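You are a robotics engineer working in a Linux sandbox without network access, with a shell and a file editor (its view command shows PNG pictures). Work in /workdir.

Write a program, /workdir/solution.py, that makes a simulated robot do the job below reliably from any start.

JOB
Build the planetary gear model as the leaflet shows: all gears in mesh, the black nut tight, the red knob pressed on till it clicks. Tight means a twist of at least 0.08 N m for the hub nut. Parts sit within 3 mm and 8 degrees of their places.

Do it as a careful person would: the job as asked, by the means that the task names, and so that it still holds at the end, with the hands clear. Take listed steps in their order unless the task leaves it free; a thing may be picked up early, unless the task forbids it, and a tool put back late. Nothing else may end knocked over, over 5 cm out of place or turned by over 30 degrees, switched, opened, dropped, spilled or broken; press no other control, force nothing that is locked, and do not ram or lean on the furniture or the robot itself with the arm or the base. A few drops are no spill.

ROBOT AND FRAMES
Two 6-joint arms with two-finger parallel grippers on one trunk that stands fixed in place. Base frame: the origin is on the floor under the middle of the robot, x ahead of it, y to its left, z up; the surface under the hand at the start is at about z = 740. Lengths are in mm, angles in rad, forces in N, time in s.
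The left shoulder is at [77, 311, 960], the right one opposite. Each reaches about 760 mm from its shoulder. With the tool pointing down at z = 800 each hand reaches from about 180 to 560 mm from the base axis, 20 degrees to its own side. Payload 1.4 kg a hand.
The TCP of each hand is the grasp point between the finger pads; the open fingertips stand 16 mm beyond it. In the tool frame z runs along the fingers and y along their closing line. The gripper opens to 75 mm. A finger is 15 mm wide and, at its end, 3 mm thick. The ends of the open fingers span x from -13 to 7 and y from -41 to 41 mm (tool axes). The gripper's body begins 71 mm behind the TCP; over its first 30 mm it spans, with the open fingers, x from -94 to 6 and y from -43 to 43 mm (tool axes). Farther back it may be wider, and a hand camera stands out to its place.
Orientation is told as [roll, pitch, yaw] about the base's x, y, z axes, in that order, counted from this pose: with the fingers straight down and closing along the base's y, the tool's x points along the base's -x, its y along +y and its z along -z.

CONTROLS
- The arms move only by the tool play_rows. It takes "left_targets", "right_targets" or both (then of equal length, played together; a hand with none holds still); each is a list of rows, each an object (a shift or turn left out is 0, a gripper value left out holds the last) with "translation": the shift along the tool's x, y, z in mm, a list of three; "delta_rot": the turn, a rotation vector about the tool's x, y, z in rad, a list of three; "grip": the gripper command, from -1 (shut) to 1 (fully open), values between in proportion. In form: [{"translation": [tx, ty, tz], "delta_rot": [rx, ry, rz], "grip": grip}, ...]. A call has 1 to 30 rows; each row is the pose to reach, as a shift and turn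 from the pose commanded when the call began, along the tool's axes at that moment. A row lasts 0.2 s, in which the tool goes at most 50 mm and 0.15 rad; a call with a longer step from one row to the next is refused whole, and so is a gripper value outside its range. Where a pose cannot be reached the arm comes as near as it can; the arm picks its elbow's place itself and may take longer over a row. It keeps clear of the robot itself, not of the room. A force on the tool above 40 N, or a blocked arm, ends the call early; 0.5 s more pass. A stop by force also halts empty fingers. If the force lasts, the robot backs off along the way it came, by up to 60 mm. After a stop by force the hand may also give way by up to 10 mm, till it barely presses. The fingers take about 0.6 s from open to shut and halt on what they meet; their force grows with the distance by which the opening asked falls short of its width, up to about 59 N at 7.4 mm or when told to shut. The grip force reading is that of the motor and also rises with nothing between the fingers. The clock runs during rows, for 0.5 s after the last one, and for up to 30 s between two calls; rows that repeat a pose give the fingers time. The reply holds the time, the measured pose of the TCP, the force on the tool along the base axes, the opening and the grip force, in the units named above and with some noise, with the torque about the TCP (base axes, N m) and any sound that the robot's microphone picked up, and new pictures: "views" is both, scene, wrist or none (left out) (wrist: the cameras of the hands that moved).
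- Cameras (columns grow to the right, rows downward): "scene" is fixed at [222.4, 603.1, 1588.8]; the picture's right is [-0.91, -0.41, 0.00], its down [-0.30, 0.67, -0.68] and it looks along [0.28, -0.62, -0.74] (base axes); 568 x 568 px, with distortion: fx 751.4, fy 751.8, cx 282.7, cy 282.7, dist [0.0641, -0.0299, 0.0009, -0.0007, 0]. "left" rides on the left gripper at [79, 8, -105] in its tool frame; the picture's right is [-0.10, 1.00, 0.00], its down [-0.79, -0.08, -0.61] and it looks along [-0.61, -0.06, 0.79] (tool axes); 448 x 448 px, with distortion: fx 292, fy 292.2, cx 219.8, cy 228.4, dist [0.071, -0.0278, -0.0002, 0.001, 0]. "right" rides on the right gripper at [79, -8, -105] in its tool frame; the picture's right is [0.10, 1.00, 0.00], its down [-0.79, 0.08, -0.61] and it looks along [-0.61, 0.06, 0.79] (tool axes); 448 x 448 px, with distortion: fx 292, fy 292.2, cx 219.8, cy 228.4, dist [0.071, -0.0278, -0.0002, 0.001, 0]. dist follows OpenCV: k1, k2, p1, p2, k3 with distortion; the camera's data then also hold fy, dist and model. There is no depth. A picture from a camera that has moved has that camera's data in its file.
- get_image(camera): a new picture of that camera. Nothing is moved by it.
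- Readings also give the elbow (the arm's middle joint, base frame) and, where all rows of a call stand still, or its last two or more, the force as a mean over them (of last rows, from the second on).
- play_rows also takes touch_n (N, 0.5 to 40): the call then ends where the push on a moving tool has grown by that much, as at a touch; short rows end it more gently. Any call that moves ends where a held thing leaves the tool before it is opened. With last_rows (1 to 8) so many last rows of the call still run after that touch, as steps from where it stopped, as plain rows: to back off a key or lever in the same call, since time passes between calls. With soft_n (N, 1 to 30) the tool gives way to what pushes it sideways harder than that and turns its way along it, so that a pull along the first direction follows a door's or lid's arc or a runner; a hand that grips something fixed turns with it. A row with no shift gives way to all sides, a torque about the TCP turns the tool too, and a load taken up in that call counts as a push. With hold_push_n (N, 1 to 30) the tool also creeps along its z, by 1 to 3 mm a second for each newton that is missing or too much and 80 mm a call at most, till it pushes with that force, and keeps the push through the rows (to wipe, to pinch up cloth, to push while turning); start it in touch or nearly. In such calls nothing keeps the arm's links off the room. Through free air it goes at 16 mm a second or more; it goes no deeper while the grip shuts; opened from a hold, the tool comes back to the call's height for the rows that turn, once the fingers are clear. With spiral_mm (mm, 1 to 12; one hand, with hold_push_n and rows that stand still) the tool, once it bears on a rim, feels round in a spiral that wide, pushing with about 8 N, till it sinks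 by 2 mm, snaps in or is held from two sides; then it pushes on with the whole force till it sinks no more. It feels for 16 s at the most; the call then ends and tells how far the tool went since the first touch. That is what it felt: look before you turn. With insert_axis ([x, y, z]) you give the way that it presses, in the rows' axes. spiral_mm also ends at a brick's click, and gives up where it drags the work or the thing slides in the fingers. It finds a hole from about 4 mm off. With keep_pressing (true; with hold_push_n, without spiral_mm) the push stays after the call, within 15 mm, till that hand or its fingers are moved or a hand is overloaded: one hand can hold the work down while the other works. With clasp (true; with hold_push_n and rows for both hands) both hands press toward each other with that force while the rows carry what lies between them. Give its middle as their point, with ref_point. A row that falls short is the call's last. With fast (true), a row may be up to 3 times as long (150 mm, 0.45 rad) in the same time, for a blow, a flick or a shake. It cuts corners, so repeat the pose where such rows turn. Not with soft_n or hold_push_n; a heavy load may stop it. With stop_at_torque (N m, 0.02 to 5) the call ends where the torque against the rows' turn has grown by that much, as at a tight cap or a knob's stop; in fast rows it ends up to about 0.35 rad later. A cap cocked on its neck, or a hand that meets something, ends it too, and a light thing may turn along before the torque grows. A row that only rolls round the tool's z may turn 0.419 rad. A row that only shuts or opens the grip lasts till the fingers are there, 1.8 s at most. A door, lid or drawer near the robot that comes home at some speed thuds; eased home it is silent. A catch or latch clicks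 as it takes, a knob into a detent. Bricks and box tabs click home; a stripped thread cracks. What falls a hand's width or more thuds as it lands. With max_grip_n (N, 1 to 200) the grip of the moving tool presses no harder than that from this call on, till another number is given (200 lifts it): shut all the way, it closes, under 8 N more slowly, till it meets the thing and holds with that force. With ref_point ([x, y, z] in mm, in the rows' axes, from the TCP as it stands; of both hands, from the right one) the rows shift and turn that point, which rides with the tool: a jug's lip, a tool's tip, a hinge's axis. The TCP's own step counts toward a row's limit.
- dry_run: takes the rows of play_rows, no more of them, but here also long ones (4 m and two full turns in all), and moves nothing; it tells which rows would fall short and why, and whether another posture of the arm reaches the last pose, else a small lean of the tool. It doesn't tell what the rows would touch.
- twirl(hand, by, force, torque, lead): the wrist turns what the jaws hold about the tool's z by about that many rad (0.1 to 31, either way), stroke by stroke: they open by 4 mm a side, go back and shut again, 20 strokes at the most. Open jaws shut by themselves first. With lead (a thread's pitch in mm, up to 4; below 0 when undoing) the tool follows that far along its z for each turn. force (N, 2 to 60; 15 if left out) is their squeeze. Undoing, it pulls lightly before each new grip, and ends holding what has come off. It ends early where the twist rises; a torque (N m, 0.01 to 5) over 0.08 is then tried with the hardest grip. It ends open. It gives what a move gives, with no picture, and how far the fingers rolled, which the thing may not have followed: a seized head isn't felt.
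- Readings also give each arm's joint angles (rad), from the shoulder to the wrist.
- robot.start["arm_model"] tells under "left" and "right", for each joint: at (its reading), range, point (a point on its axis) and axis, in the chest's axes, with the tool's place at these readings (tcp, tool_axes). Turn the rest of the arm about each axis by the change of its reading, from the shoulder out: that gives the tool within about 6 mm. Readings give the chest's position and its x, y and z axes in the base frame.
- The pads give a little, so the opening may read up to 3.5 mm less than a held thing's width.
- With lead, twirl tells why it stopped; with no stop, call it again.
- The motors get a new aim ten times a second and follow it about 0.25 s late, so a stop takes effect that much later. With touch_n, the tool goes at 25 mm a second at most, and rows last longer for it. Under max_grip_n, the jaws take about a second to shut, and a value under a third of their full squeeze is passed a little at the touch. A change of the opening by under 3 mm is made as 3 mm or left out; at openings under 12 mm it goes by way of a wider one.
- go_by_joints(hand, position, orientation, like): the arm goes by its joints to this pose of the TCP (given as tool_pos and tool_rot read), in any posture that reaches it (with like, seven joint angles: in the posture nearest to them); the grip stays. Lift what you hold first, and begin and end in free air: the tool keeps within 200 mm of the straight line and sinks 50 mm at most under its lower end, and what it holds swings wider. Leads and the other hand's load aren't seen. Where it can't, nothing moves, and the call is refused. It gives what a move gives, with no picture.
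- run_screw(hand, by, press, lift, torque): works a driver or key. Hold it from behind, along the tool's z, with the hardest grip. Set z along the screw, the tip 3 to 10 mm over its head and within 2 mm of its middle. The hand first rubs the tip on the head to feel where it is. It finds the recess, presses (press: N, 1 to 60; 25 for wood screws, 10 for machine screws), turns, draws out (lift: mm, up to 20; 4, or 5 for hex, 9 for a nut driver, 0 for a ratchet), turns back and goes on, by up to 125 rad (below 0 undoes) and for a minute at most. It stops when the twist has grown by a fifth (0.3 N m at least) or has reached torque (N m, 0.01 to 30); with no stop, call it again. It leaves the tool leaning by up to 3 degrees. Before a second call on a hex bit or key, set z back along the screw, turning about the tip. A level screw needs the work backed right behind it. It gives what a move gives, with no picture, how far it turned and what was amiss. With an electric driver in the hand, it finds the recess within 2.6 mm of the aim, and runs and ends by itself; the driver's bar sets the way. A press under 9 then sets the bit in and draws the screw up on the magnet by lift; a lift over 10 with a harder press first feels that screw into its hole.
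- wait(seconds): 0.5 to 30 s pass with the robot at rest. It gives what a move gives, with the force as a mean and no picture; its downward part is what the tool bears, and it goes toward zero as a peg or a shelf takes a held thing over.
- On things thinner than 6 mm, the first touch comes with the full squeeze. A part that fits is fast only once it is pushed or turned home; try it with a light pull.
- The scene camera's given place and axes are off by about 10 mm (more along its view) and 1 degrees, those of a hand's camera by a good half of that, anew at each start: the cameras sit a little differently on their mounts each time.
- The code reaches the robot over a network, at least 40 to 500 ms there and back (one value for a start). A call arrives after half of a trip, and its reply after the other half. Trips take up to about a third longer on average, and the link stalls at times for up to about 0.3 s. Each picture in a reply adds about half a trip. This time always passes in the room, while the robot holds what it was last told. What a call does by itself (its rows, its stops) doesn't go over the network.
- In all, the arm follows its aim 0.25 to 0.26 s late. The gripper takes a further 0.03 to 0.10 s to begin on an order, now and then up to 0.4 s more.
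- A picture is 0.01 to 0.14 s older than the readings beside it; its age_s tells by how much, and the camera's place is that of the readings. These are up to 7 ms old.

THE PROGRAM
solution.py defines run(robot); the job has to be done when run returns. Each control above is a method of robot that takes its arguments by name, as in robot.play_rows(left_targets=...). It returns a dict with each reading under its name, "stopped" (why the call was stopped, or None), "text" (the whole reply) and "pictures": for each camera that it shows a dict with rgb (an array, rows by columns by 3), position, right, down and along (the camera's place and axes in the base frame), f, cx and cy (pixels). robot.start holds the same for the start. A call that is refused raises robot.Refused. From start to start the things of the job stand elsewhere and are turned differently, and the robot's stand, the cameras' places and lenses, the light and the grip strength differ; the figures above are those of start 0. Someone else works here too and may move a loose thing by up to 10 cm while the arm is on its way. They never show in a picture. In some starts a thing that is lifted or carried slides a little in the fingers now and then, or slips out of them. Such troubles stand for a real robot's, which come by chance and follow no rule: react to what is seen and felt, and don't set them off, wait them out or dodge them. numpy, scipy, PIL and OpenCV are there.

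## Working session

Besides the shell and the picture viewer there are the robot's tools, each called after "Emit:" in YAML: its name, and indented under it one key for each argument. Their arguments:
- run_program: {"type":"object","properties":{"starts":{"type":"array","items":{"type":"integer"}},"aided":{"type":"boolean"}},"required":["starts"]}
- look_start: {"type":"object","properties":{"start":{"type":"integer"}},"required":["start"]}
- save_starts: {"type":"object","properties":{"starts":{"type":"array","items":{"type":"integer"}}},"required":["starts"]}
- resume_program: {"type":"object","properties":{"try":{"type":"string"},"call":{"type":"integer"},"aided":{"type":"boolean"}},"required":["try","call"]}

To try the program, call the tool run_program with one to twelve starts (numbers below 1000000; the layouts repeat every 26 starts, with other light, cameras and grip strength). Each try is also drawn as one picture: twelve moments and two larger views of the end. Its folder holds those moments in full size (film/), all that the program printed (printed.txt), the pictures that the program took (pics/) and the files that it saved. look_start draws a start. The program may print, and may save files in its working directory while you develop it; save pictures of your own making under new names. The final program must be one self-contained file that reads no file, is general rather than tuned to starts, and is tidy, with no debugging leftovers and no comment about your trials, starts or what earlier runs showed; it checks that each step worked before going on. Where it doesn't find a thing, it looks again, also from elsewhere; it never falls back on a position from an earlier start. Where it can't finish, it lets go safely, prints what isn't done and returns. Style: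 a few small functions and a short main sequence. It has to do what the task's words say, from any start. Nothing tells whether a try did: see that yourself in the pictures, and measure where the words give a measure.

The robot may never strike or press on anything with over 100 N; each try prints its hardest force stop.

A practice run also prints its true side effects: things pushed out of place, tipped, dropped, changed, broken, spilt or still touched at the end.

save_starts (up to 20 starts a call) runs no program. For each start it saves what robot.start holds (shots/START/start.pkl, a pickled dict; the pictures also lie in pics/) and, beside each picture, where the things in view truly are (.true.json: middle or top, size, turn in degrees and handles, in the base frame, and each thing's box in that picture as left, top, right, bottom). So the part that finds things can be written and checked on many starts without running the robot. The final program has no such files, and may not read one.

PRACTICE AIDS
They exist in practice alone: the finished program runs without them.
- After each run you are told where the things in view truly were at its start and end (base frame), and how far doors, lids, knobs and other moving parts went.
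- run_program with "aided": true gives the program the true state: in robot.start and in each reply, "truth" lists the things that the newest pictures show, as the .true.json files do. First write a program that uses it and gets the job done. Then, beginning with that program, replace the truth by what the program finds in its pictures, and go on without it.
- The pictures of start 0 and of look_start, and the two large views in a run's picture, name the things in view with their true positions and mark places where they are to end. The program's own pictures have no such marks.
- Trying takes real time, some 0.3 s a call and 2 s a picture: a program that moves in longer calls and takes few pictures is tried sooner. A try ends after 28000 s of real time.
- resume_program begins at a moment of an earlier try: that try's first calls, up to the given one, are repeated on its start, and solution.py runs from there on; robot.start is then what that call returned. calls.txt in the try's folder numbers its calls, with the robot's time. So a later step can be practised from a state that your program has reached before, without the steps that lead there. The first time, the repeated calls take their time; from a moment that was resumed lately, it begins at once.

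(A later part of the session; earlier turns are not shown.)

View /workdir/view/a.png

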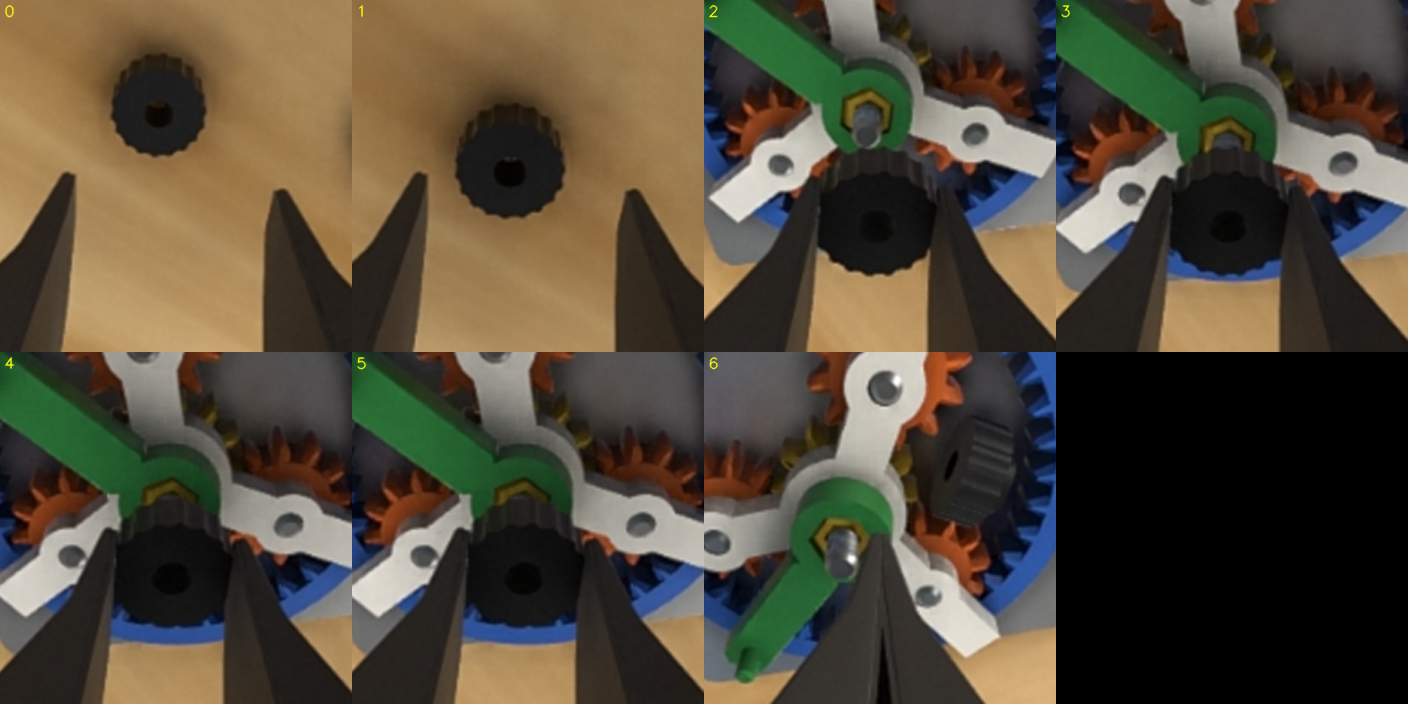

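```bash
cd /workdir && ls && ls src dev runs && wc -l src/*.py && cat dev/build.sh && cat src/a_geo.py src/b_shape.py src/c_parts.py
```

```text
__pycache__
dev
pics
runs
shots
solution.py
src
start0
view
dev:
ba_011_start0.pkl
ba_011_start1.pkl
ba_011_start12.pkl
ba_011_start22.pkl
ba_012_start0.pkl
ba_012_start12.pkl
ba_012_start22.pkl
base.py
build.sh
ed.py
exp1.py
exp2.py
exp3.py
exp4.py
exp5.py
exp6.py
fit_base.pkl
fit_bearing.pkl
fit_crank.pkl
fit_keeper.pkl
fit_knob.pkl
fit_nut.pkl
fit_planet.pkl
fit_ring.pkl
fit_sun.pkl
geo.py
handeye.pkl
kin.py
lib.py
m1.py
m2.py
m3.py
ma.py
mb.py
mb2.py
mc.py
meas.py
mf.py
mf2.py
mf3.py
mg.py
mh.py
models.py
mounts.pkl
mr.py
see.py
show.py
t1.py
t2.py
tb.py
tf.py
tp.py

runs:
002_start1
004_start0
005_start0
006_start0
007_start0
007_start1
008_start0
010_start12
010_start22
010_start24
011_start0
011_start1
011_start12
011_start22
012_start0
012_start12
012_start22
013_start2
013_start3
014_start3
014_start4
015_start4
016_start15
016_start3
016_start4
017_start15
017_start3
017_start4
018_start3

src:
a_geo.py
b_shape.py
c_parts.py
d_see.py
e_kin.py
f_arm.py
g_bench.py
h_plan.py
i_work.py
x_dev.py
z_probe.py
z_res.py
z_try.py
   84 src/a_geo.py
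   71 src/b_shape.py
  117 src/c_parts.py
  200 src/d_see.py
   50 src/e_kin.py
  157 src/f_arm.py
  274 src/g_bench.py
  133 src/h_plan.py
  223 src/i_work.py
   40 src/x_dev.py
   14 src/z_probe.py
   20 src/z_res.py
   17 src/z_try.py
 1400 total
#!/bin/bash
# usage: build.sh [last file]  (dev build keeps '# dev' lines)
cd /workdir/src; cat [a-x]_*.py $1 > ../solution.py; python -m py_compile ../solution.py && wc -l ../solution.py
"""Builds the planetary gear model: every part is found, gripped, lined up and checked by the hand cameras."""
from collections import namedtuple
from contextlib import suppress
from copy import copy
from functools import cached_property, lru_cache
from itertools import product

import cv2
import numpy as np
from scipy import ndimage
from scipy.optimize import least_squares
from scipy.spatial.transform import Rotation


# ---------------------------------------------------------------- frames (4 x 4 matrices; mm and rad)

def turn(vector):
    return cv2.Rodrigues(np.array(vector, float))[0]


def turn_of(frame):
    return Rotation.from_matrix(frame[:3, :3]).as_rotvec()


def pose(position=(0, 0, 0), rotation=np.eye(3)):
    frame = np.eye(4)
    frame[:3, :3], frame[:3, 3] = rotation, position
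    return frame


def flat(x=0.0, y=0.0, z=0.0, yaw=0.0):
    return pose([x, y, z], turn([0, 0, yaw]))


def tipped(pitch):
    return pose(rotation=turn([0, pitch, 0]))


def inv(frame):
    return pose(-frame[:3, :3].T @ frame[:3, 3], frame[:3, :3].T)


def carry(frame, points):
    return np.asarray(points, float) @ frame[:3, :3].T + frame[:3, 3]


def nudged(frame, step):
    """The frame shifted by step[:3] and turned about its own origin by step[3:], both in outer axes."""
    return pose(frame[:3, 3] + step[:3], turn(step[3:]) @ frame[:3, :3])


def gap(start, end):
    """The step that nudges start onto end."""
    return np.r_[end[:3, 3] - start[:3, 3], turn_of(end[:3, :3] @ start[:3, :3].T)]


def raised(frame, height):
    return flat(z=height) @ frame


def yaw_of(frame):
    return np.arctan2(frame[1, 0], frame[0, 0])


def tilt_of(frame):
    return np.arccos(np.clip(frame[2, 2], -1, 1))


def wrap(angle, period=2 * np.pi):
    return (angle + period / 2) % period - period / 2


def length(vector):
    return np.linalg.norm(vector, axis=-1)


def unit(vector):
    return vector / np.maximum(length(vector), 1e-9)[..., None]


def circle(count, period=2 * np.pi):
    return np.arange(count) * period / count


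# ---------------------------------------------------------------- shapes

WOOD, GREY, WHITE, BLACK, ORANGE, YELLOW, BLUE, GREEN, RED, STEEL = range(10)


class Mesh:
    """Quads and their edges, from stacks of closed loops. A solid is (loops, paint of each band)."""

    def __init__(self, *solids):
        quads, paints, ends, sides, count = [], [], [], [], 0
        for loops, paint in solids:
            bands, size = len(loops) - 1, loops.shape[1]
            ahead = np.roll(loops, -1, 1)
            index = count + np.arange(bands * size).reshape(bands, size)
            quads.append(np.stack([loops[:-1], ahead[:-1], ahead[1:], loops[1:]], 2).reshape(-1, 4, 3))
            paints.append(np.repeat(np.broadcast_to(paint, bands), size))
            for far, beside in (ahead[:-1], np.roll(index, 1, 0)), (loops[1:], np.roll(index, 1, 1)):
                ends.append(np.stack([loops[:-1], far], 2).reshape(-1, 2, 3))
                sides.append(np.stack([index, beside], 2).reshape(-1, 2))
            count += bands * size
        self.solids = solids
        self.quads, self.paints = np.concatenate(quads), np.concatenate(paints)
        self.ends, self.sides = np.concatenate(ends), np.concatenate(sides)
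        self.normals = unit(np.cross(self.quads[:, 2] - self.quads[:, 0], self.quads[:, 3] - self.quads[:, 1]))
        one, other = self.sides.T
        self.sharp = ((self.normals[one] * self.normals[other]).sum(1) < 0.8) | (self.paints[one] != self.paints[other])


def joined(placed):
    return Mesh(*[(carry(frame, loops), paint) for mesh, frame in placed for loops, paint in mesh.solids])


def lathe(profile, paint, at=(0, 0), count=36):
    """A turned solid from (radius, z) pairs: out along the bottom, up, and in along the top.
    A negative radius stands for a hexagon of that half width."""
    angles = circle(count)
    loops = []
    for radius, z in profile:
        radii = radius if radius >= 0 else -radius / np.cos(wrap(angles - np.pi / 6, np.pi / 3))
        loops.append(np.c_[at[0] + radii * np.cos(angles), at[1] + radii * np.sin(angles), np.full(count, z)])
    return np.array(loops), paint


def stack(sections, paint, yaw=0.0):
    """A solid from (convex outline, z) sections, bottom first."""
    loops = [np.c_[outline, np.full(len(outline), z)] for outline, z in sections]
    lids = [np.tile(loop.mean(0), (len(loop), 1)) for loop in (loops[0], loops[-1])]
    return carry(flat(yaw=yaw), [lids[0], *loops, lids[1]]), paint


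def slab(outline, bottom, top, paint, yaw=0.0):
    return stack([(outline, bottom), (outline, top)], paint, yaw)


def mirrored(*half):
    """A whole outline from its half at y > 0, given in order of rising x."""
    return np.r_[np.array(half) * [1, -1], np.array(half)[::-1]]


def rounded(half_x, half_y, radius):
    angles = np.linspace(0, np.pi / 2, 6)
    corner = np.c_[half_x - radius + radius * np.cos(angles), half_y - radius + radius * np.sin(angles)]
    return np.r_[corner, corner[::-1] * [-1, 1], -corner, corner[::-1] * [1, -1]]


def teeth(count, outline, height, taper, paint):
    thin = outline * [1, 0.2]
    sections = [(thin, 0), (outline, taper), (outline, height - taper), (thin, height)]
    return [stack(sections, paint, yaw) for yaw in circle(count)]


# ---------------------------------------------------------------- the hand and the parts

TABLE, PLATE = 740.0, 15.0
PINS = [36 * np.array([np.cos(angle), np.sin(angle)]) for angle in circle(3) + np.pi / 2]
POSTS = [(-52, 0), (0, 0), (52, 0)]
TOOTH = mirrored((14.1, 2.5), (17.5, 2.2), (20.4, 0.6))
# A finger's sections in the tool's frame: z, back, front, and its inner and outer face beyond half the opening.
FINGER = [(-71, -80, 7, 2.6, 30), (-46, -55, 7, 1.8, 21.5), (-28.8, -37.6, 7, 1.25, 13.8), (-12.8, -26.6, 7, 0.75, 7.45),
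          (-0.8, -19.5, 6.9, 0.4, 5.4), (7.2, -11.5, 6.9, 0.15, 4), (13.2, -4.9, 6.9, 0, 2.9), (15.7, -2, 3.5, 0, 2.4)]
PAD = np.array([-1.0, 0, 9.5])  # the middle of the round fingertip
BODY = Mesh(slab(mirrored((-94, 80), (9, 80)), -100, -46, BLACK))


def fingers(opening):
    return Mesh(*[stack([(mirrored((back, (outer - inner) / 2), (front, (outer - inner) / 2))
                          + [0, side * (opening + inner + outer) / 2], z) for z, back, front, inner, outer in FINGER], BLACK)
                  for side in (-1, 1)])


@lru_cache(64)
def hand_points(opening):
    """Points on the fingers and, with room to spare, round the gripper's body and the camera, in the tool's frame."""
    points = [(x, y, -63) for x in np.linspace(-102, 10, 11) for y in np.linspace(-50, 50, 10)]
    points += [(x, y, z) for x, z in ((62, -84), (84, -88), (103, -101)) for y in np.linspace(-30, 30, 5)]
    for z in *range(-68, 0, 6), *range(0, 17, 2):
        back, front, inner, outer = [np.interp(z, *np.array(FINGER).T[[0, column]]) for column in range(1, 5)]
        points += [(x, side * (opening / 2 + y), z) for x in np.linspace(back, front, 7)
                   for y in (inner, (inner + outer) / 2, outer) for side in (-1, 1)]
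    return np.array(points)


class Kind:
    """A sort of part: its mesh and colours; the turns (degrees) after which its outline repeats (0 if round) and
    after which it is the same; how many turns between those only its edges tell apart; and how it may lie."""

    def __init__(self, name, solids, colours, period, same, twins=1, rests=(np.eye(4),)):
        self.name, self.mesh, self.colours, self.rests = name, Mesh(*solids), colours, rests
        self.period, self.same, self.twins = np.radians(period), np.radians(same), twins
        self.points = np.unique(self.mesh.quads.reshape(-1, 3).round(), axis=0)
        self.middle = (self.points.min(0) + self.points.max(0)) / 2 * [period == 360, 0, 1]
        self.radius = length((self.points - self.middle)[:, :2]).max()


BASE = Kind("base", [slab(rounded(74.2, 74.2, 7.5), 1.5, PLATE, GREY),
                     lathe([(0, PLATE), (3.8, PLATE), (3.8, 62.8), (2.9, 64), (0, 64)], STEEL, count=18),
                     *[lathe([(0, PLATE), (6, PLATE), (6, 15.4), (3.8, 15.4), (3.8, 39.8), (2.2, 41.5), (0, 41.5)], STEEL, at, 18)
                       for at in PINS]], [GREY, WHITE, BLACK], 90, 360, 4)
RACK = Kind("rack", [slab(rounded(75, 18, 4), 1.5, 5, GREY),
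                     *[lathe([(0, 5), (6.4, 5), (6.4, 12), (2.7, 12), (2.7, 18), (0, 18)], GREY, at, 18) for at in POSTS]],
            [GREY, WHITE, BLACK], 180, 180)
BEARING = Kind("bearing", [lathe([(4.24, 0), (10.73, 0), (10.73, 7), (9, 7), (6.13, 7), (4.24, 7), (4.24, 0)],
                                 [STEEL, STEEL, STEEL, BLACK, STEEL, STEEL])], [GREY, BLACK], 0, 1)
PLANET = Kind("planet", [lathe([(10.8, 0), (14.6, 0), (14.6, 14), (8, 14), (8, 15.5), (4.4, 15.5), (4.4, 8), (10.8, 8), (10.8, 0)], ORANGE),
                         *teeth(12, TOOTH, 14, 2.6, ORANGE)], [ORANGE], 0, 30, 3)
SUN = Kind("sun", [lathe([(4.2, 0), (14.6, 0), (14.6, 15), (10, 15), (10, 27), (-7, 27), (-7, 35), (-6.1, 37), (-4.2, 37), (4.2, 0)], YELLOW),
                   *teeth(12, TOOTH, 15.2, 2.9, YELLOW)], [YELLOW], 0, 60, 6)
RING = Kind("ring", [lathe([(56.9, 0), (64.5, 0), (64.5, 15), (56.9, 15), (56.9, 0)], BLUE, count=72),
                     *teeth(36, mirrored((51.3, 1), (57.2, 3.7)), 15, 2, BLUE)], [BLUE], 0, 10, 3)
KEEPER = Kind("keeper", [lathe([(10.55, 0), (17, 0), (17, 9), (10.55, 9), (10.55, 0)], WHITE),
                         *[lathe([(4.15, 0), (9.5, 0), (9.5, 9), (4.15, 9), (4.15, 0)], WHITE, at, 24) for at in PINS],
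                         *[slab(mirrored((near, 6.5), (far, 6.5)), 0, 9, WHITE, yaw)
                           for yaw in circle(3) + np.pi / 2 for near, far in ((12, 31), (41, 63))]], [WHITE], 120, 120)
CRANK = Kind("crank", [lathe([(-7.3, 0), (13, 0), (13, 10), (-7.3, 10), (-7.3, 0)], GREEN),
                       slab(mirrored((9, 6.8), (57.2, 6.8), (60, 3.9)), 0, 10, GREEN),
                       lathe([(0, 10), (3, 10), (3, 19), (2, 20), (0, 20)], GREEN, (52, 0), 18)], [GREEN], 360, 360)
NUT = Kind("nut", [lathe([(4.25, 0), (8, 0), (8, 3.6), (13.7, 3.6), (13.7, 14.6), (4.25, 14.6), (4.25, 0)], BLACK)], [BLACK], 0, 1)
KNOB = Kind("knob", [lathe([(0, 11), (3.8, 11), (3.8, 0), (7.9, 0), (8, 12), (9.4, 15.5), (9.4, 22.5), (7.5, 26), (0, 26)], RED)],
            [RED], 0, 1, rests=(flat(-13, 0, 8) @ tipped(1.5), np.eye(4)))


class Part:
    """A thing on the table. Once it is built in, its seat is its frame in the base's."""

    def __init__(self, kind, frame):
        self.kind, self.frame, self.seat, self.lost = kind, frame, None, False

    @property
    def centre(self):
        return carry(self.frame, self.kind.middle)

    @property
    def placed(self):
        return self.kind.mesh, self.frame


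def spun(kind, frame, yaw):
    """The frame of a part turned about the vertical through its middle."""
    middle = pose(carry(frame, kind.middle))
    return middle @ flat(yaw=yaw) @ inv(middle) @ frame


def turned_like(kind, frame, old):
    """Of the frames in which the part is just the same, the one that is turned most like the old one."""
    if tilt_of(frame) > 1:
        return frame
    yaw = yaw_of(inv(frame) @ old)
    return frame @ flat(yaw=yaw - wrap(yaw, kind.same))


class Relief:
    """The height of the parts over the table on a grid of 1 mm, widened by a margin."""

    CORNER, SHAPE = np.array([50, -700]), (900, 1400)

    def __init__(self, parts, margin):
        quads = np.concatenate([np.zeros((0, 4, 3))] + [carry(part.frame, part.kind.mesh.quads[part.kind.mesh.normals @ part.frame[2, :3] > 0.05])
                                                        for part in parts if not part.lost])
        heights = np.full(self.SHAPE, TABLE, np.float32)
        for quad in quads[quads[:, :, 2].max(1).argsort()]:
            cv2.fillConvexPoly(heights, (quad[:, :2] - self.CORNER)[:, ::-1].round().astype(np.int32), quad[:, 2].max())
        self.heights = cv2.dilate(heights, cv2.getStructuringElement(cv2.MORPH_ELLIPSE if margin < 9 else cv2.MORPH_RECT, (2 * margin + 1,) * 2))

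    def headroom(self, points):
        cells = np.clip((points[:, :2] - self.CORNER).round().astype(int), 0, np.subtract(self.SHAPE, 1))
        return (points[:, 2] - self.heights[tuple(cells.T)]).min()
```

```bash
cd /workdir && cat src/d_see.py src/e_kin.py src/f_arm.py
```

```text
# ---------------------------------------------------------------- pictures

# Colours as log(red / green), log(blue / green) and log brightness, each less that of the table's wood.
SAMPLES = [(WOOD, 0, 0, 0), (WOOD, 0.01, 0, -0.55), (GREY, -0.22, 0.39, -0.3), (WHITE, -0.2, 0.34, 0.4),
           (BLACK, -0.2, 0.37, -1.3), (BLACK, 0, 0.05, -1.45), (ORANGE, 0.5, -0.33, -0.5), (ORANGE, 0.55, -0.33, -1.2),
           (YELLOW, 0, -0.75, -0.4), (YELLOW, 0, -0.75, -1.1), (BLUE, -0.72, 0.98, -0.5), (BLUE, -0.45, 0.85, -1.2),
           (GREEN, -0.95, -0.22, -0.7), (GREEN, -0.6, -0.25, -1.3), (RED, 0.8, 0.28, -0.6), (RED, 0.68, 0.1, -1.2)]
# MAY_LOOK[paint, colour]: how well a colour seen in a picture suits a paint in light, shade or mirror.
MAY_LOOK = np.eye(10, 9)
MAY_LOOK[[GREY, GREY, WHITE, BLACK, STEEL, STEEL, STEEL], [WHITE, BLACK, GREY, GREY, GREY, WHITE, BLACK]] = 0.8
MAY_LOOK[[ORANGE, YELLOW, BLUE, GREEN, RED, STEEL], [BLACK, BLACK, BLACK, BLACK, BLACK, WOOD]] = 0.4
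WIDE = (6, 4, 2, 1, 0.7)  # pixels within which an edge is looked for, round by round
FOUND = 0.36  # the share of its edges that a part has to show


def colours_of(rgb):
    logs = np.log(cv2.GaussianBlur(rgb.astype(np.float32), (0, 0), 0.7) + 8)
    tone = np.stack([logs[..., 0] - logs[..., 1], logs[..., 2] - logs[..., 1], logs.mean(2)], 2)
    some, wood = tone[::3, ::3].reshape(-1, 3), np.array([0.23, -0.4, 4.8])
    for spread in 0.2, 0.12, 0.08:
        alike = (length(some[:, :2] - wood[:2]) < spread) & (some[:, 2] > 4.2)
        if alike.sum() > 200:
            wood = np.median(some[alike], 0)
    samples, weight = np.array(SAMPLES), np.float32([1, 1, 0.45])
    points = (samples[:, 1:] + wood).astype(np.float32) * weight
    return samples[:, 0].astype(np.uint8)[((tone * weight) @ points.T - (points ** 2).sum(1) / 2).argmax(2)]


class View:
    """A picture, its lens, where the camera stood, and the known things that hide parts of it."""

    def __init__(self, picture):
        self.rgb = picture["rgb"]
        self.light = (self.rgb.astype(np.float32) / 255) ** 2.2
        self.colours = colours_of(self.rgb)
        self.focal = np.array([picture["f"], picture["fy"]])
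        self.centre = np.array([picture["cx"], picture["cy"]])
        self.dist = picture["dist"]
        axes = Rotation.from_matrix(np.c_[picture["right"], picture["down"], picture["along"]])
        self.pose = pose(picture["position"], axes.as_matrix())
        self.blockers = []

    def pixels(self, local):
        x, y = np.moveaxis(local[..., :2] / np.maximum(local[..., 2:], 1.0), -1, 0)
        k1, k2, p1, p2, _ = self.dist
        r2 = np.minimum(x * x + y * y, 1.5)
        gain = 1 + k1 * r2 + k2 * r2 * r2 + np.clip(2 * p1 * y + 2 * p2 * x, -0.01, 0.01)
        return np.stack([x * gain + p2 * r2, y * gain + p1 * r2], -1) * self.focal + self.centre

    def project(self, points):
        return self.pixels(carry(inv(self.pose), points))

    @cached_property
    def open_colours(self):
        return np.where(self.shadow(self.blockers), 9, self.colours).astype(np.uint8)

    def shadow(self, placed):
        """The pixels that these meshes cover."""
        mask = np.zeros(self.colours.shape, np.uint8)
        for mesh, frame in placed:
            for quad in np.clip(self.project(carry(frame, mesh.quads)) * 4, -9000, 9000).round().astype(np.int32):
                cv2.fillConvexPoly(mask, quad, 1, shift=2)
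        return mask


def first_hits(rays, placed):
    """Depth, normal and paint of the nearest face on each ray, all in the camera's frame."""
    depth, normal, paint = np.full(len(rays), 1e5), np.zeros((len(rays), 3)), np.full(len(rays), -1)
    for mesh, frame in placed:
        quads, normals = carry(frame, mesh.quads), mesh.normals @ frame[:3, :3].T
        level = (normals * quads[:, 0]).sum(1)
        front = np.flatnonzero(level < -1e-6)
        spots = quads[front, :, :2] / np.maximum(quads[front, :, 2:], 1.0)
        (left, top), (right, bottom) = spots.min(1).T, spots.max(1).T
        ray, face = np.nonzero((rays[:, :1] > left) & (rays[:, :1] < right) & (rays[:, 1:2] > top) & (rays[:, 1:2] < bottom))
        walls = np.cross(quads[front], np.roll(quads[front], -1, 1))
        inside = (np.einsum("nkj,nj->nk", walls[face], rays[ray]) <= 1e-9).all(1)
        ray, face = ray[inside], front[face[inside]]
        reach = level[face] / (rays[ray] * normals[face]).sum(1)
        np.minimum.at(depth, ray, reach)
        first = reach <= depth[ray]
        normal[ray[first]], paint[ray[first]] = normals[face[first]], mesh.paints[face[first]]
    return depth, normal, paint


class Edges:
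    """Points on those edges of a mesh that a view should show, and the edges that it does show beside them."""

    def __init__(self, view, mesh, frame, others=(), spacing=2.0):
        self.view, local = view, inv(view.pose) @ frame
        facing = ((mesh.quads[:, 0] - inv(local)[:3, 3]) * mesh.normals).sum(1) < 0
        one, other = facing[mesh.sides.T]
        ends = carry(local, mesh.ends)
        index = np.flatnonzero(((one != other) | (mesh.sharp & one)) & (ends[:, :, 2] > 30).all(1))
        marks = np.r_[0, np.cumsum(length(np.diff(view.pixels(ends[index]), axis=1)[:, 0]))]
        steps = np.arange(0.5, marks[-1], max(spacing, marks[-1] / 2500))
        which = np.searchsorted(marks, steps) - 1
        share, index = ((steps - marks[which]) / np.diff(marks)[which])[:, None], index[which]
        points = ends[index, 0] * (1 - share) + ends[index, 1] * share
        at, across = view.pixels(points), unit(np.cross(ends[index, 0], ends[index, 1]) * [1, 1, 0])
        placed = [(m, inv(view.pose) @ f) for m, f in [(mesh, frame), *others, *view.blockers]]
        rays = np.concatenate([points / points[:, 2:] + side * across * 0.1 / view.focal[0] for side in (-1, 1)])
        depth, normal, paint = [np.array(np.split(found, 2)) for found in first_hits(rays, placed)]
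        differ = (np.abs(depth[0] - depth[1]) > 1.5) | (paint[0] != paint[1]) | ((normal[0] * normal[1]).sum(1) < 0.8)
        keep = differ & (depth.min(0) > points[:, 2] - 4) & ((at > 3) & (at < len(view.rgb) - 4)).all(1)
        self.at, self.across, self.paints = at[keep], across[keep, :2], paint[:, keep]
        self.points = carry(view.pose, points[keep])
        self.index, self.share = index[keep], share[keep]  # dev

    def slopes(self, frame):
        """Pixels across each edge for each component of a nudge of the frame."""
        here = self.view.project(self.points)
        gain = np.stack([((self.view.project(self.points + 0.01 * axis) - here) * self.across).sum(1) * 100 for axis in np.eye(3)], 1)
        return np.c_[gain, np.cross(self.points - frame[:3, 3], gain)]

    def seen(self, reach):
        """Offsets of the picture's edges across each point, and how well each suits in contrast and colours."""
        steps = np.arange(-reach - 2, reach + 2.1, 0.5)
        lines = (self.at[:, None] + steps[:, None] * self.across[:, None]).astype(np.float32)
        along = (self.across[:, None, ::-1] * [0.8, -0.8]).astype(np.float32)
        light = sum(cv2.remap(self.view.light, lines + side * along, None, cv2.INTER_CUBIC, borderMode=cv2.BORDER_REPLICATE)
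                    for side in (-1, 0, 1)) / 3
        slope = length(ndimage.gaussian_filter1d(light, 1.3, axis=1, order=1))
        before, here, after = slope[:, 3:-5], slope[:, 4:-4], slope[:, 5:-3]
        peak = (here > before) & (here >= after)
        contrast = here / (np.abs(light[:, 4:-4]).mean(2) + 0.01) ** 0.55
        colours = cv2.remap(self.view.colours, lines, None, cv2.INTER_NEAREST, borderMode=cv2.BORDER_REPLICATE)
        strength = peak * contrast ** 2 / (contrast ** 2 + 0.035 ** 2)
        for (paint, opposite), side in zip((self.paints, self.paints[::-1]), (colours[:, :-8], colours[:, 8:])):
            suits = np.where(paint[:, None] < 0, 1 - (side == opposite[:, None]), MAY_LOOK[paint[:, None], side])
            strength = strength * (0.25 + 0.75 * suits)
        return steps[4:-4] + peak * 0.25 * (before - after) / np.minimum(before - 2 * here + after, -1e-9), strength


def fit(views, mesh, frame, doubt, others=(), widths=(4, 2, 1, 0.7)):
    """The frame in which the mesh's edges best lie on those of the views, and how much of them was found.
    The doubt is that of the first guess, as a nudge."""
    guess, prior = frame, np.diag(1 / np.array(doubt, float) ** 2)
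    for width in widths:
        edges = [found for found in (Edges(view, mesh, frame, others) for view in views) if len(found.at)]
        if not edges:
            return frame, 0.0
        slopes = np.concatenate([found.slopes(frame) for found in edges])
        offsets, strength = map(np.concatenate, zip(*(found.seen(np.ceil(3 * width)) for found in edges)))
        step, back = np.zeros(6), prior @ gap(frame, guess)
        for _ in range(8):
            pull = strength * np.exp(-0.5 * ((offsets - (slopes @ step)[:, None]) / width) ** 2)
            support = pull.sum(1) / (pull.sum(1) + 0.3)
            weighted = slopes.T * support / (2 * width) ** 2
            step = np.linalg.solve(weighted @ slopes + prior, weighted @ ((pull * offsets).sum(1) / (pull.sum(1) + 1e-9)) + back)
        frame = nudged(frame, step)
    return frame, support.mean()


def top_view(view, corner, shape, height, step):
    """The colours that the view shows in a level plane, on a grid; 9 where it shows none."""
    spots = np.stack([*(np.indices(shape) * step + np.reshape(corner, (2, 1, 1))), np.full(shape, height)], 2)
    return cv2.remap(view.open_colours, view.project(spots).astype(np.float32), None, cv2.INTER_NEAREST, borderValue=9)


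def stencil(quads, step):
    """Weights that add up to 1 over a flat shape, and to -1 over a band round it."""
    half, band = int((np.abs(quads).max() + 9) / step), np.ones((int(12 / step) | 1,) * 2)
    inside = np.zeros((2 * half + 1,) * 2, np.float32)
    for quad in ((quads[..., ::-1] / step + half) * 4).round().astype(np.int32):
        cv2.fillConvexPoly(inside, quad, 1, shift=2)
    around = cv2.dilate(inside, band) - inside
    return inside / inside.sum() - around / around.sum()


def search(view, kind, rest, centre, half, step, colours=None, count=1):
    """The best places for a part that lies like rest, within half of the centre, as (score up to 1, frame)."""
    corner, shape = np.subtract(centre[:2], half), tuple(int(2 * size / step) + 1 for size in np.broadcast_to(half, 2))
    worth = np.float32([-1] + [-0.3] * 8 + [0])
    worth[colours or kind.colours] = 1
    middle = carry(rest, kind.middle)
    level = np.median(carry(rest, kind.points)[:, 2]) if kind is not BASE else PLATE + TABLE
    plane = worth[top_view(view, corner, shape, level, step)]
    slant = np.clip((centre[:2] - view.pose[:2, 3]) / (view.pose[2, 3] - level), -2, 2)
    period = kind.period if tilt_of(rest) < 1 else np.pi
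    best, turns = np.zeros(shape, np.float32), np.zeros(shape)
    for yaw in circle(max(1, round(period / 0.13)), period) if (plane > 0).any() else []:
        quads = carry(spun(kind, rest, yaw), kind.mesh.quads) - [*middle[:2], level]
        scores = cv2.filter2D(plane, -1, stencil(quads[..., :2] + quads[..., 2:] * slant, step), borderType=cv2.BORDER_CONSTANT) / 2
        turns[scores > best], best = yaw, np.maximum(scores, best)
    found = []
    for _ in range(count):
        cell = np.unravel_index(best.argmax(), shape)
        found.append((best[cell], flat(*(corner + step * np.array(cell) - middle[:2])) @ spun(kind, rest, turns[cell])))
        cv2.circle(best, (int(cell[1]), int(cell[0])), int(18 / step), 0, -1)
    return found


def fit_part(views, kind, frame, doubt, others=(), widths=WIDE):
    """Fits a part from the guess and from each of its twins; gives the best frame and support."""
    yaws = circle(kind.twins, kind.same) if tilt_of(frame) < 1 else (0, np.pi)
    tries = [fit(views, kind.mesh, spun(kind, frame, yaw), doubt, others, widths[:-1]) for yaw in yaws]
    return fit(views, kind.mesh, max(tries, key=lambda found: found[1])[0], doubt, others, widths[-2:])


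# ---------------------------------------------------------------- the arms' geometry

DOWN = np.diag([-1.0, 1, -1, 1])
UPPER_ARM, FOREARM, WRIST, HAND = 264.0, np.array([245.0, 60.0]), 74.0, np.array([44.0, 0, 166.3])
# Joints are counted so that both arms share them: swing, shoulder, elbow, pitch, lean, roll.
LOW_LIMITS, HIGH_LIMITS = np.array([-2.5, -1.45, -1.05, -3.0, -1.45, -2.0]), np.array([2.5, 2.0, 1.2, -0.1, 1.45, 2.0])


def tool_of(foot, joints):
    """The tool's frame, for an arm whose swing axis passes through foot at the shoulder's height."""
    swing, shoulder, elbow, pitch, lean, roll = joints
    return (flat(*foot, swing) @ flat(20) @ tipped(shoulder) @ flat(z=UPPER_ARM) @ tipped(elbow) @ flat(FOREARM[0], 0, FOREARM[1])
            @ tipped(pitch) @ flat(z=-WRIST) @ pose(rotation=turn([lean, 0, 0])) @ flat(yaw=roll) @ DOWN @ flat(*HAND))


def joints_of(foot, tools):
    """The joints for one or many tool frames, and how far (rad) they are inside their limits."""
    x, y, z = np.moveaxis(tools[..., :3, 3] - tools[..., :3, :3] @ HAND - foot, -1, 0)
    swing, axes = np.arctan2(y, x), (tools @ DOWN)[..., :3, :3]
    cos, sin = np.cos(swing)[..., None], np.sin(swing)[..., None]
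    out, side = cos * axes[..., 0, :] + sin * axes[..., 1, :], cos * axes[..., 1, :] - sin * axes[..., 0, :]
    slope = np.arctan2(out[..., 2], axes[..., 2, 2])
    ahead, up = np.hypot(x, y) - 20 + WRIST * np.sin(slope), z + WRIST * np.cos(slope)
    fore = length(FOREARM)
    bend = np.arccos(np.clip((ahead ** 2 + up ** 2 - UPPER_ARM ** 2 - fore ** 2) / (2 * UPPER_ARM * fore), -1, 1))
    shoulder = np.arctan2(ahead, up) - np.arctan2(fore * np.sin(bend), UPPER_ARM + fore * np.cos(bend))
    elbow = bend - np.arctan2(*FOREARM)
    lean, roll = -np.arcsin(np.clip(side[..., 2], -1, 1)), np.arctan2(side[..., 0], side[..., 1])
    joints = np.stack([swing, shoulder, elbow, slope - shoulder - elbow, lean, roll], -1)
    return joints, np.minimum(joints - LOW_LIMITS, HIGH_LIMITS - joints).min(-1)


def off_trunk(tools):
    """How far (mm) the gripper's back, fingers and camera stay from the space that the robot keeps round its trunk."""
    x, _, z, _ = np.moveaxis(tools @ np.array([[-70, 0, -92, 1], [-18, 0, -24, 1], [90, 0, -105, 1]]).T, -2, 0)
    return (np.hypot(np.maximum(x - 186, 0), np.maximum(z - 860, 0)) - [50, 30, 10]).min(-1)


def sag(joints):
    """What the links' own weight adds to the joints' readings."""
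    upper, fore, hand = np.cumsum(joints[1:4])
    return np.array([0, 10 * np.sin(upper) - 7 * np.cos(fore), 7 * np.cos(fore), -7 * np.sin(hand), 0, 0]) / 1000


def levers(joints, point=(0, 0, 0)):
    """How fast a point of the tool rises with each joint."""
    heights = [carry(tool_of(np.zeros(3), joints + step), point)[2] for step in np.r_[np.zeros((1, 6)), np.eye(6) / 1000]]
    return (np.array(heights[1:]) - heights[0]) * 1000


# ---------------------------------------------------------------- one arm

FRICTION = np.array([8.5, 26, 18, 15, 15, 14]) / 1000  # rad by which a joint trails its command
BACKLASH = np.array([3.1, 1.7, 0.5, 0.4, 1.7, 1.9]) / 1000  # rad by which it trails its own reading
RUN_UP = np.array([8, 20, 15, 20, 14, 14]) / 1000  # rad that it needs to settle into sliding one way
STIFFNESS = np.array([80, 80, 80, 10, 10, 10]) * 1000.0  # N mm per rad


class Mishap(Exception):
    """A step went wrong in a way that calls for a fresh look."""


class Arm:
    """Moves one hand by its joints, and knows where it truly is from the readings and what its camera taught it."""

    def __init__(self, robot, side):
        self.robot, self.side, self.sign = robot, side, 1 if side == "left" else -1
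        self.foot = np.array(robot.start["chest position"]) + [60, 300 * self.sign, 0]
        self.offsets, self.trim = np.zeros(6), np.zeros((2, 6))
        self.grip, self.weight, self.load, self.hold, self.parked = 1.0, 0.0, None, None, False
        self.note(robot.start)
        self.aim, self.unsure = self.read, True
        self.told_mount = self.mount = inv(self.read) @ View(robot.start["pictures"][side]).pose

    def note(self, reply):
        self.reply, self.opening = reply, reply[self.side + "_opening"]
        rotation = Rotation.from_euler("xyz", reply[self.side + "_tool_rot"]).as_matrix()
        self.read = pose(reply[self.side + "_tool_pos"], rotation) @ DOWN

    @property
    def joints(self):
        read, aim = joints_of(self.foot, np.array([self.read, self.aim]))[0]
        return read + self.offsets + sag(read) + BACKLASH * np.tanh(4 * (read - aim) / FRICTION)

    @property
    def tool(self):
        return tool_of(self.foot, self.joints)

    def solve(self, frame):
        """The joints for a tool frame; beyond the arm's reach, the tool leans outward till it gets there."""
        x, y = unit(frame[:2, 3] - self.foot[:2])
        joints, room = joints_of(self.foot, np.array([nudged(frame, [0, 0, 0, y * lean, -x * lean, 0]) for lean in np.arange(0, 0.8, 0.02)]))
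        return np.clip(joints[(room > 0).argmax()], LOW_LIMITS, HIGH_LIMITS)

    def look(self):
        view = View(self.robot.get_image(camera=self.side)["pictures"][self.side])
        self.read = view.pose @ inv(self.told_mount)
        view.arm, view.joints, view.opening = self, self.joints - self.offsets, self.opening
        self.place(view)
        keep(view)  # dev
        return view

    def place(self, view):
        view.tool = tool_of(self.foot, view.joints + self.offsets)
        view.pose, view.blockers = view.tool @ self.mount, [(fingers(view.opening), view.tool), (BODY, view.tool)]

    def own(self, view):
        """The view in the tool's frame."""
        view = copy(view)
        view.pose, view.blockers = self.mount, [(mesh, np.eye(4)) for mesh, _ in view.blockers]
        return view

    def steps(self, start, end):
        """Tool frames from start to end, both joints, each within a row's limits of the one before."""
        step = gap(tool_of(self.foot, start), tool_of(self.foot, end))
        if length(step[:3]) < 48 and length(step[3:]) < 0.145:
            return [tool_of(self.foot, end)]
        return self.steps(start, (start + end) / 2) + self.steps((start + end) / 2, end)

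    def play(self, rows, push=0.0):
        """Commands these joints, a row each, pushing down with so many newtons; raises Mishap at an early end."""
        if self.unsure:
            angles = Rotation.from_matrix((self.read @ DOWN)[:3, :3]).as_euler("xyz")
            self.aim, self.unsure = pose(self.read[:3, 3], turn(turn_of(self.read))), False
            self.note(self.robot.go_by_joints(hand=self.side, position=list(self.aim[:3, 3]), orientation=list(angles)))
        loads = self.weight - np.broadcast_to(push, len(rows))
        rows = [row - self.offsets - sag(row) + (load and load * levers(row, PAD) / STIFFNESS) for row, load in zip(rows, loads)]
        rows = [joints_of(self.foot, self.aim)[0], *np.clip(rows, LOW_LIMITS - 0.05, HIGH_LIMITS + 0.06)]
        frames, self.parked = [frame for pair in zip(rows, rows[1:]) for frame in self.steps(*pair)], False
        for first in range(0, len(frames), 30):
            chunk = frames[first:first + 30]
            targets = [{"translation": list(step[:3, 3]), "delta_rot": list(turn_of(step)), "grip": self.grip} for step in inv(self.aim) @ chunk]
            self.note(self.robot.play_rows(**{self.side + "_targets": targets}))
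            self.aim = chunk[-1]
            remark(self.reply)  # dev
            if self.reply["stopped"] or "out of reach" in self.reply["text"]:
                self.aim, self.unsure = self.read, True
                raise Mishap(self.reply["stopped"] or "out of reach")

    def open(self, opening):
        self.grip = float(np.clip(opening / 37.5 - 1, -1, 1))
        self.note(self.robot.play_rows(**{self.side + "_targets": [{"grip": self.grip}]}))
        remark(self.reply)  # dev

    def follow(self, frames, push=0.0):
        """Moves through the frames, a row each, with each joint's command ahead by its friction."""
        last, lead, rows = self.joints, np.zeros(6), []
        for joints in map(self.solve, frames):
            lead, last = np.clip(lead + 4 * (joints - last), -FRICTION, FRICTION), joints
            rows.append(joints + lead)
        self.play(rows + rows[-1:], np.pad(np.broadcast_to(push, len(rows)), (0, 1), "edge"))

    def glide(self, goal, pace=12.0):
        start = self.tool
        step = gap(start, goal)
        count = int(max(length(step[:3]) / pace, length(step[3:]) / 0.08)) + 2
        self.follow([nudged(start, step * share) for share in np.arange(1, count + 1) / count])

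    def rise(self, height, pace=12.0):
        self.glide(raised(self.tool, height), pace)

    def sink(self, goal, rise=12, depth=0):
        """Backs up, then comes down through the goal and on by depth, with every joint sliding its own fixed way
        so that friction repeats itself. Gives the joints wanted at the end, and the trim for that way."""
        heights = np.r_[np.linspace(rise, 0, 9), -np.linspace(0, depth, int(depth / 4 + 1.9))[1:], -depth]
        path = np.array([self.solve(raised(goal, height)) for height in heights])
        way = np.array([1, 1, 1 if path[8, 2] > path[0, 2] else -1, -1, -1, 1])
        trim = self.trim[int(way[2] > 0)]
        fade = np.maximum(1 - (1 - heights[:, None] / rise) * [1.6, 1, 1, 1, 1.6, 1.6], 0)
        path -= way * np.maximum(RUN_UP - way * (path[8] - path[0]), 0) * fade
        self.play([path[0] - way * FRICTION] * 2 + list(path + way * FRICTION + trim))
        return path[-1], trim

    def land(self, goal, within=2.0, rise=12):
        """Comes to rest on a goal in free air, and learns from the miss."""
        for _ in range(3):
            wanted, trim = self.sink(goal, rise)
            miss = gap(self.tool, goal)
            if length(miss[:3]) < 7:
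                trim[:] = np.clip(trim + 0.4 * (wanted - self.joints), -0.02, 0.02)
            log("   land", miss[:3], np.degrees(miss[3:]), (self.joints - wanted) * 1000, trim * 1000)  # dev
            if length(miss[:3] * [1, 1, 0.5]) < within:
                break

    def points(self):
        """Points of the hand and its load, in the tool's frame."""
        return np.r_[hand_points(self.opening), carry(self.hold, self.load.kind.points)] if self.load else hand_points(self.opening)

    def travel(self, goal, parts, floor=70):
        """Goes to the goal by the joints, as high as the parts on the way require; on long ways, floor mm up at least."""
        relief, points = Relief([part for part in parts if part is not self.load], 15), self.points()
        start, end = self.joints, self.solve(goal)
        ends = gap(self.tool, goal)
        relief.heights = np.maximum(relief.heights + 15, TABLE + floor * (length(ends[:2]) > 60))
        count = int(max(length(ends[:3]) / 36, np.abs(end - start).max() / 0.1, length(ends[3:]) / 0.11)) + 3
        frames = [tool_of(self.foot, joints) for joints in np.linspace(start, end, count)]
        needs = ndimage.maximum_filter1d(np.maximum([-relief.headroom(carry(frame, points)) for frame in frames], 0), 3)
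        lifts = np.minimum(np.maximum.accumulate(needs), np.maximum.accumulate(needs[::-1])[::-1])
        rows = [self.solve(raised(frame, lift)) for frame, lift in zip(frames, lifts)]
        if lifts[0] > 3:
            self.rise(lifts[0])
        leads = FRICTION * np.clip((end - start) * 20, -1, 1)
        self.play([row + leads for row in rows[1:] + rows[-1:]])
        if lifts[-1] > 3:
            self.glide(goal)
```

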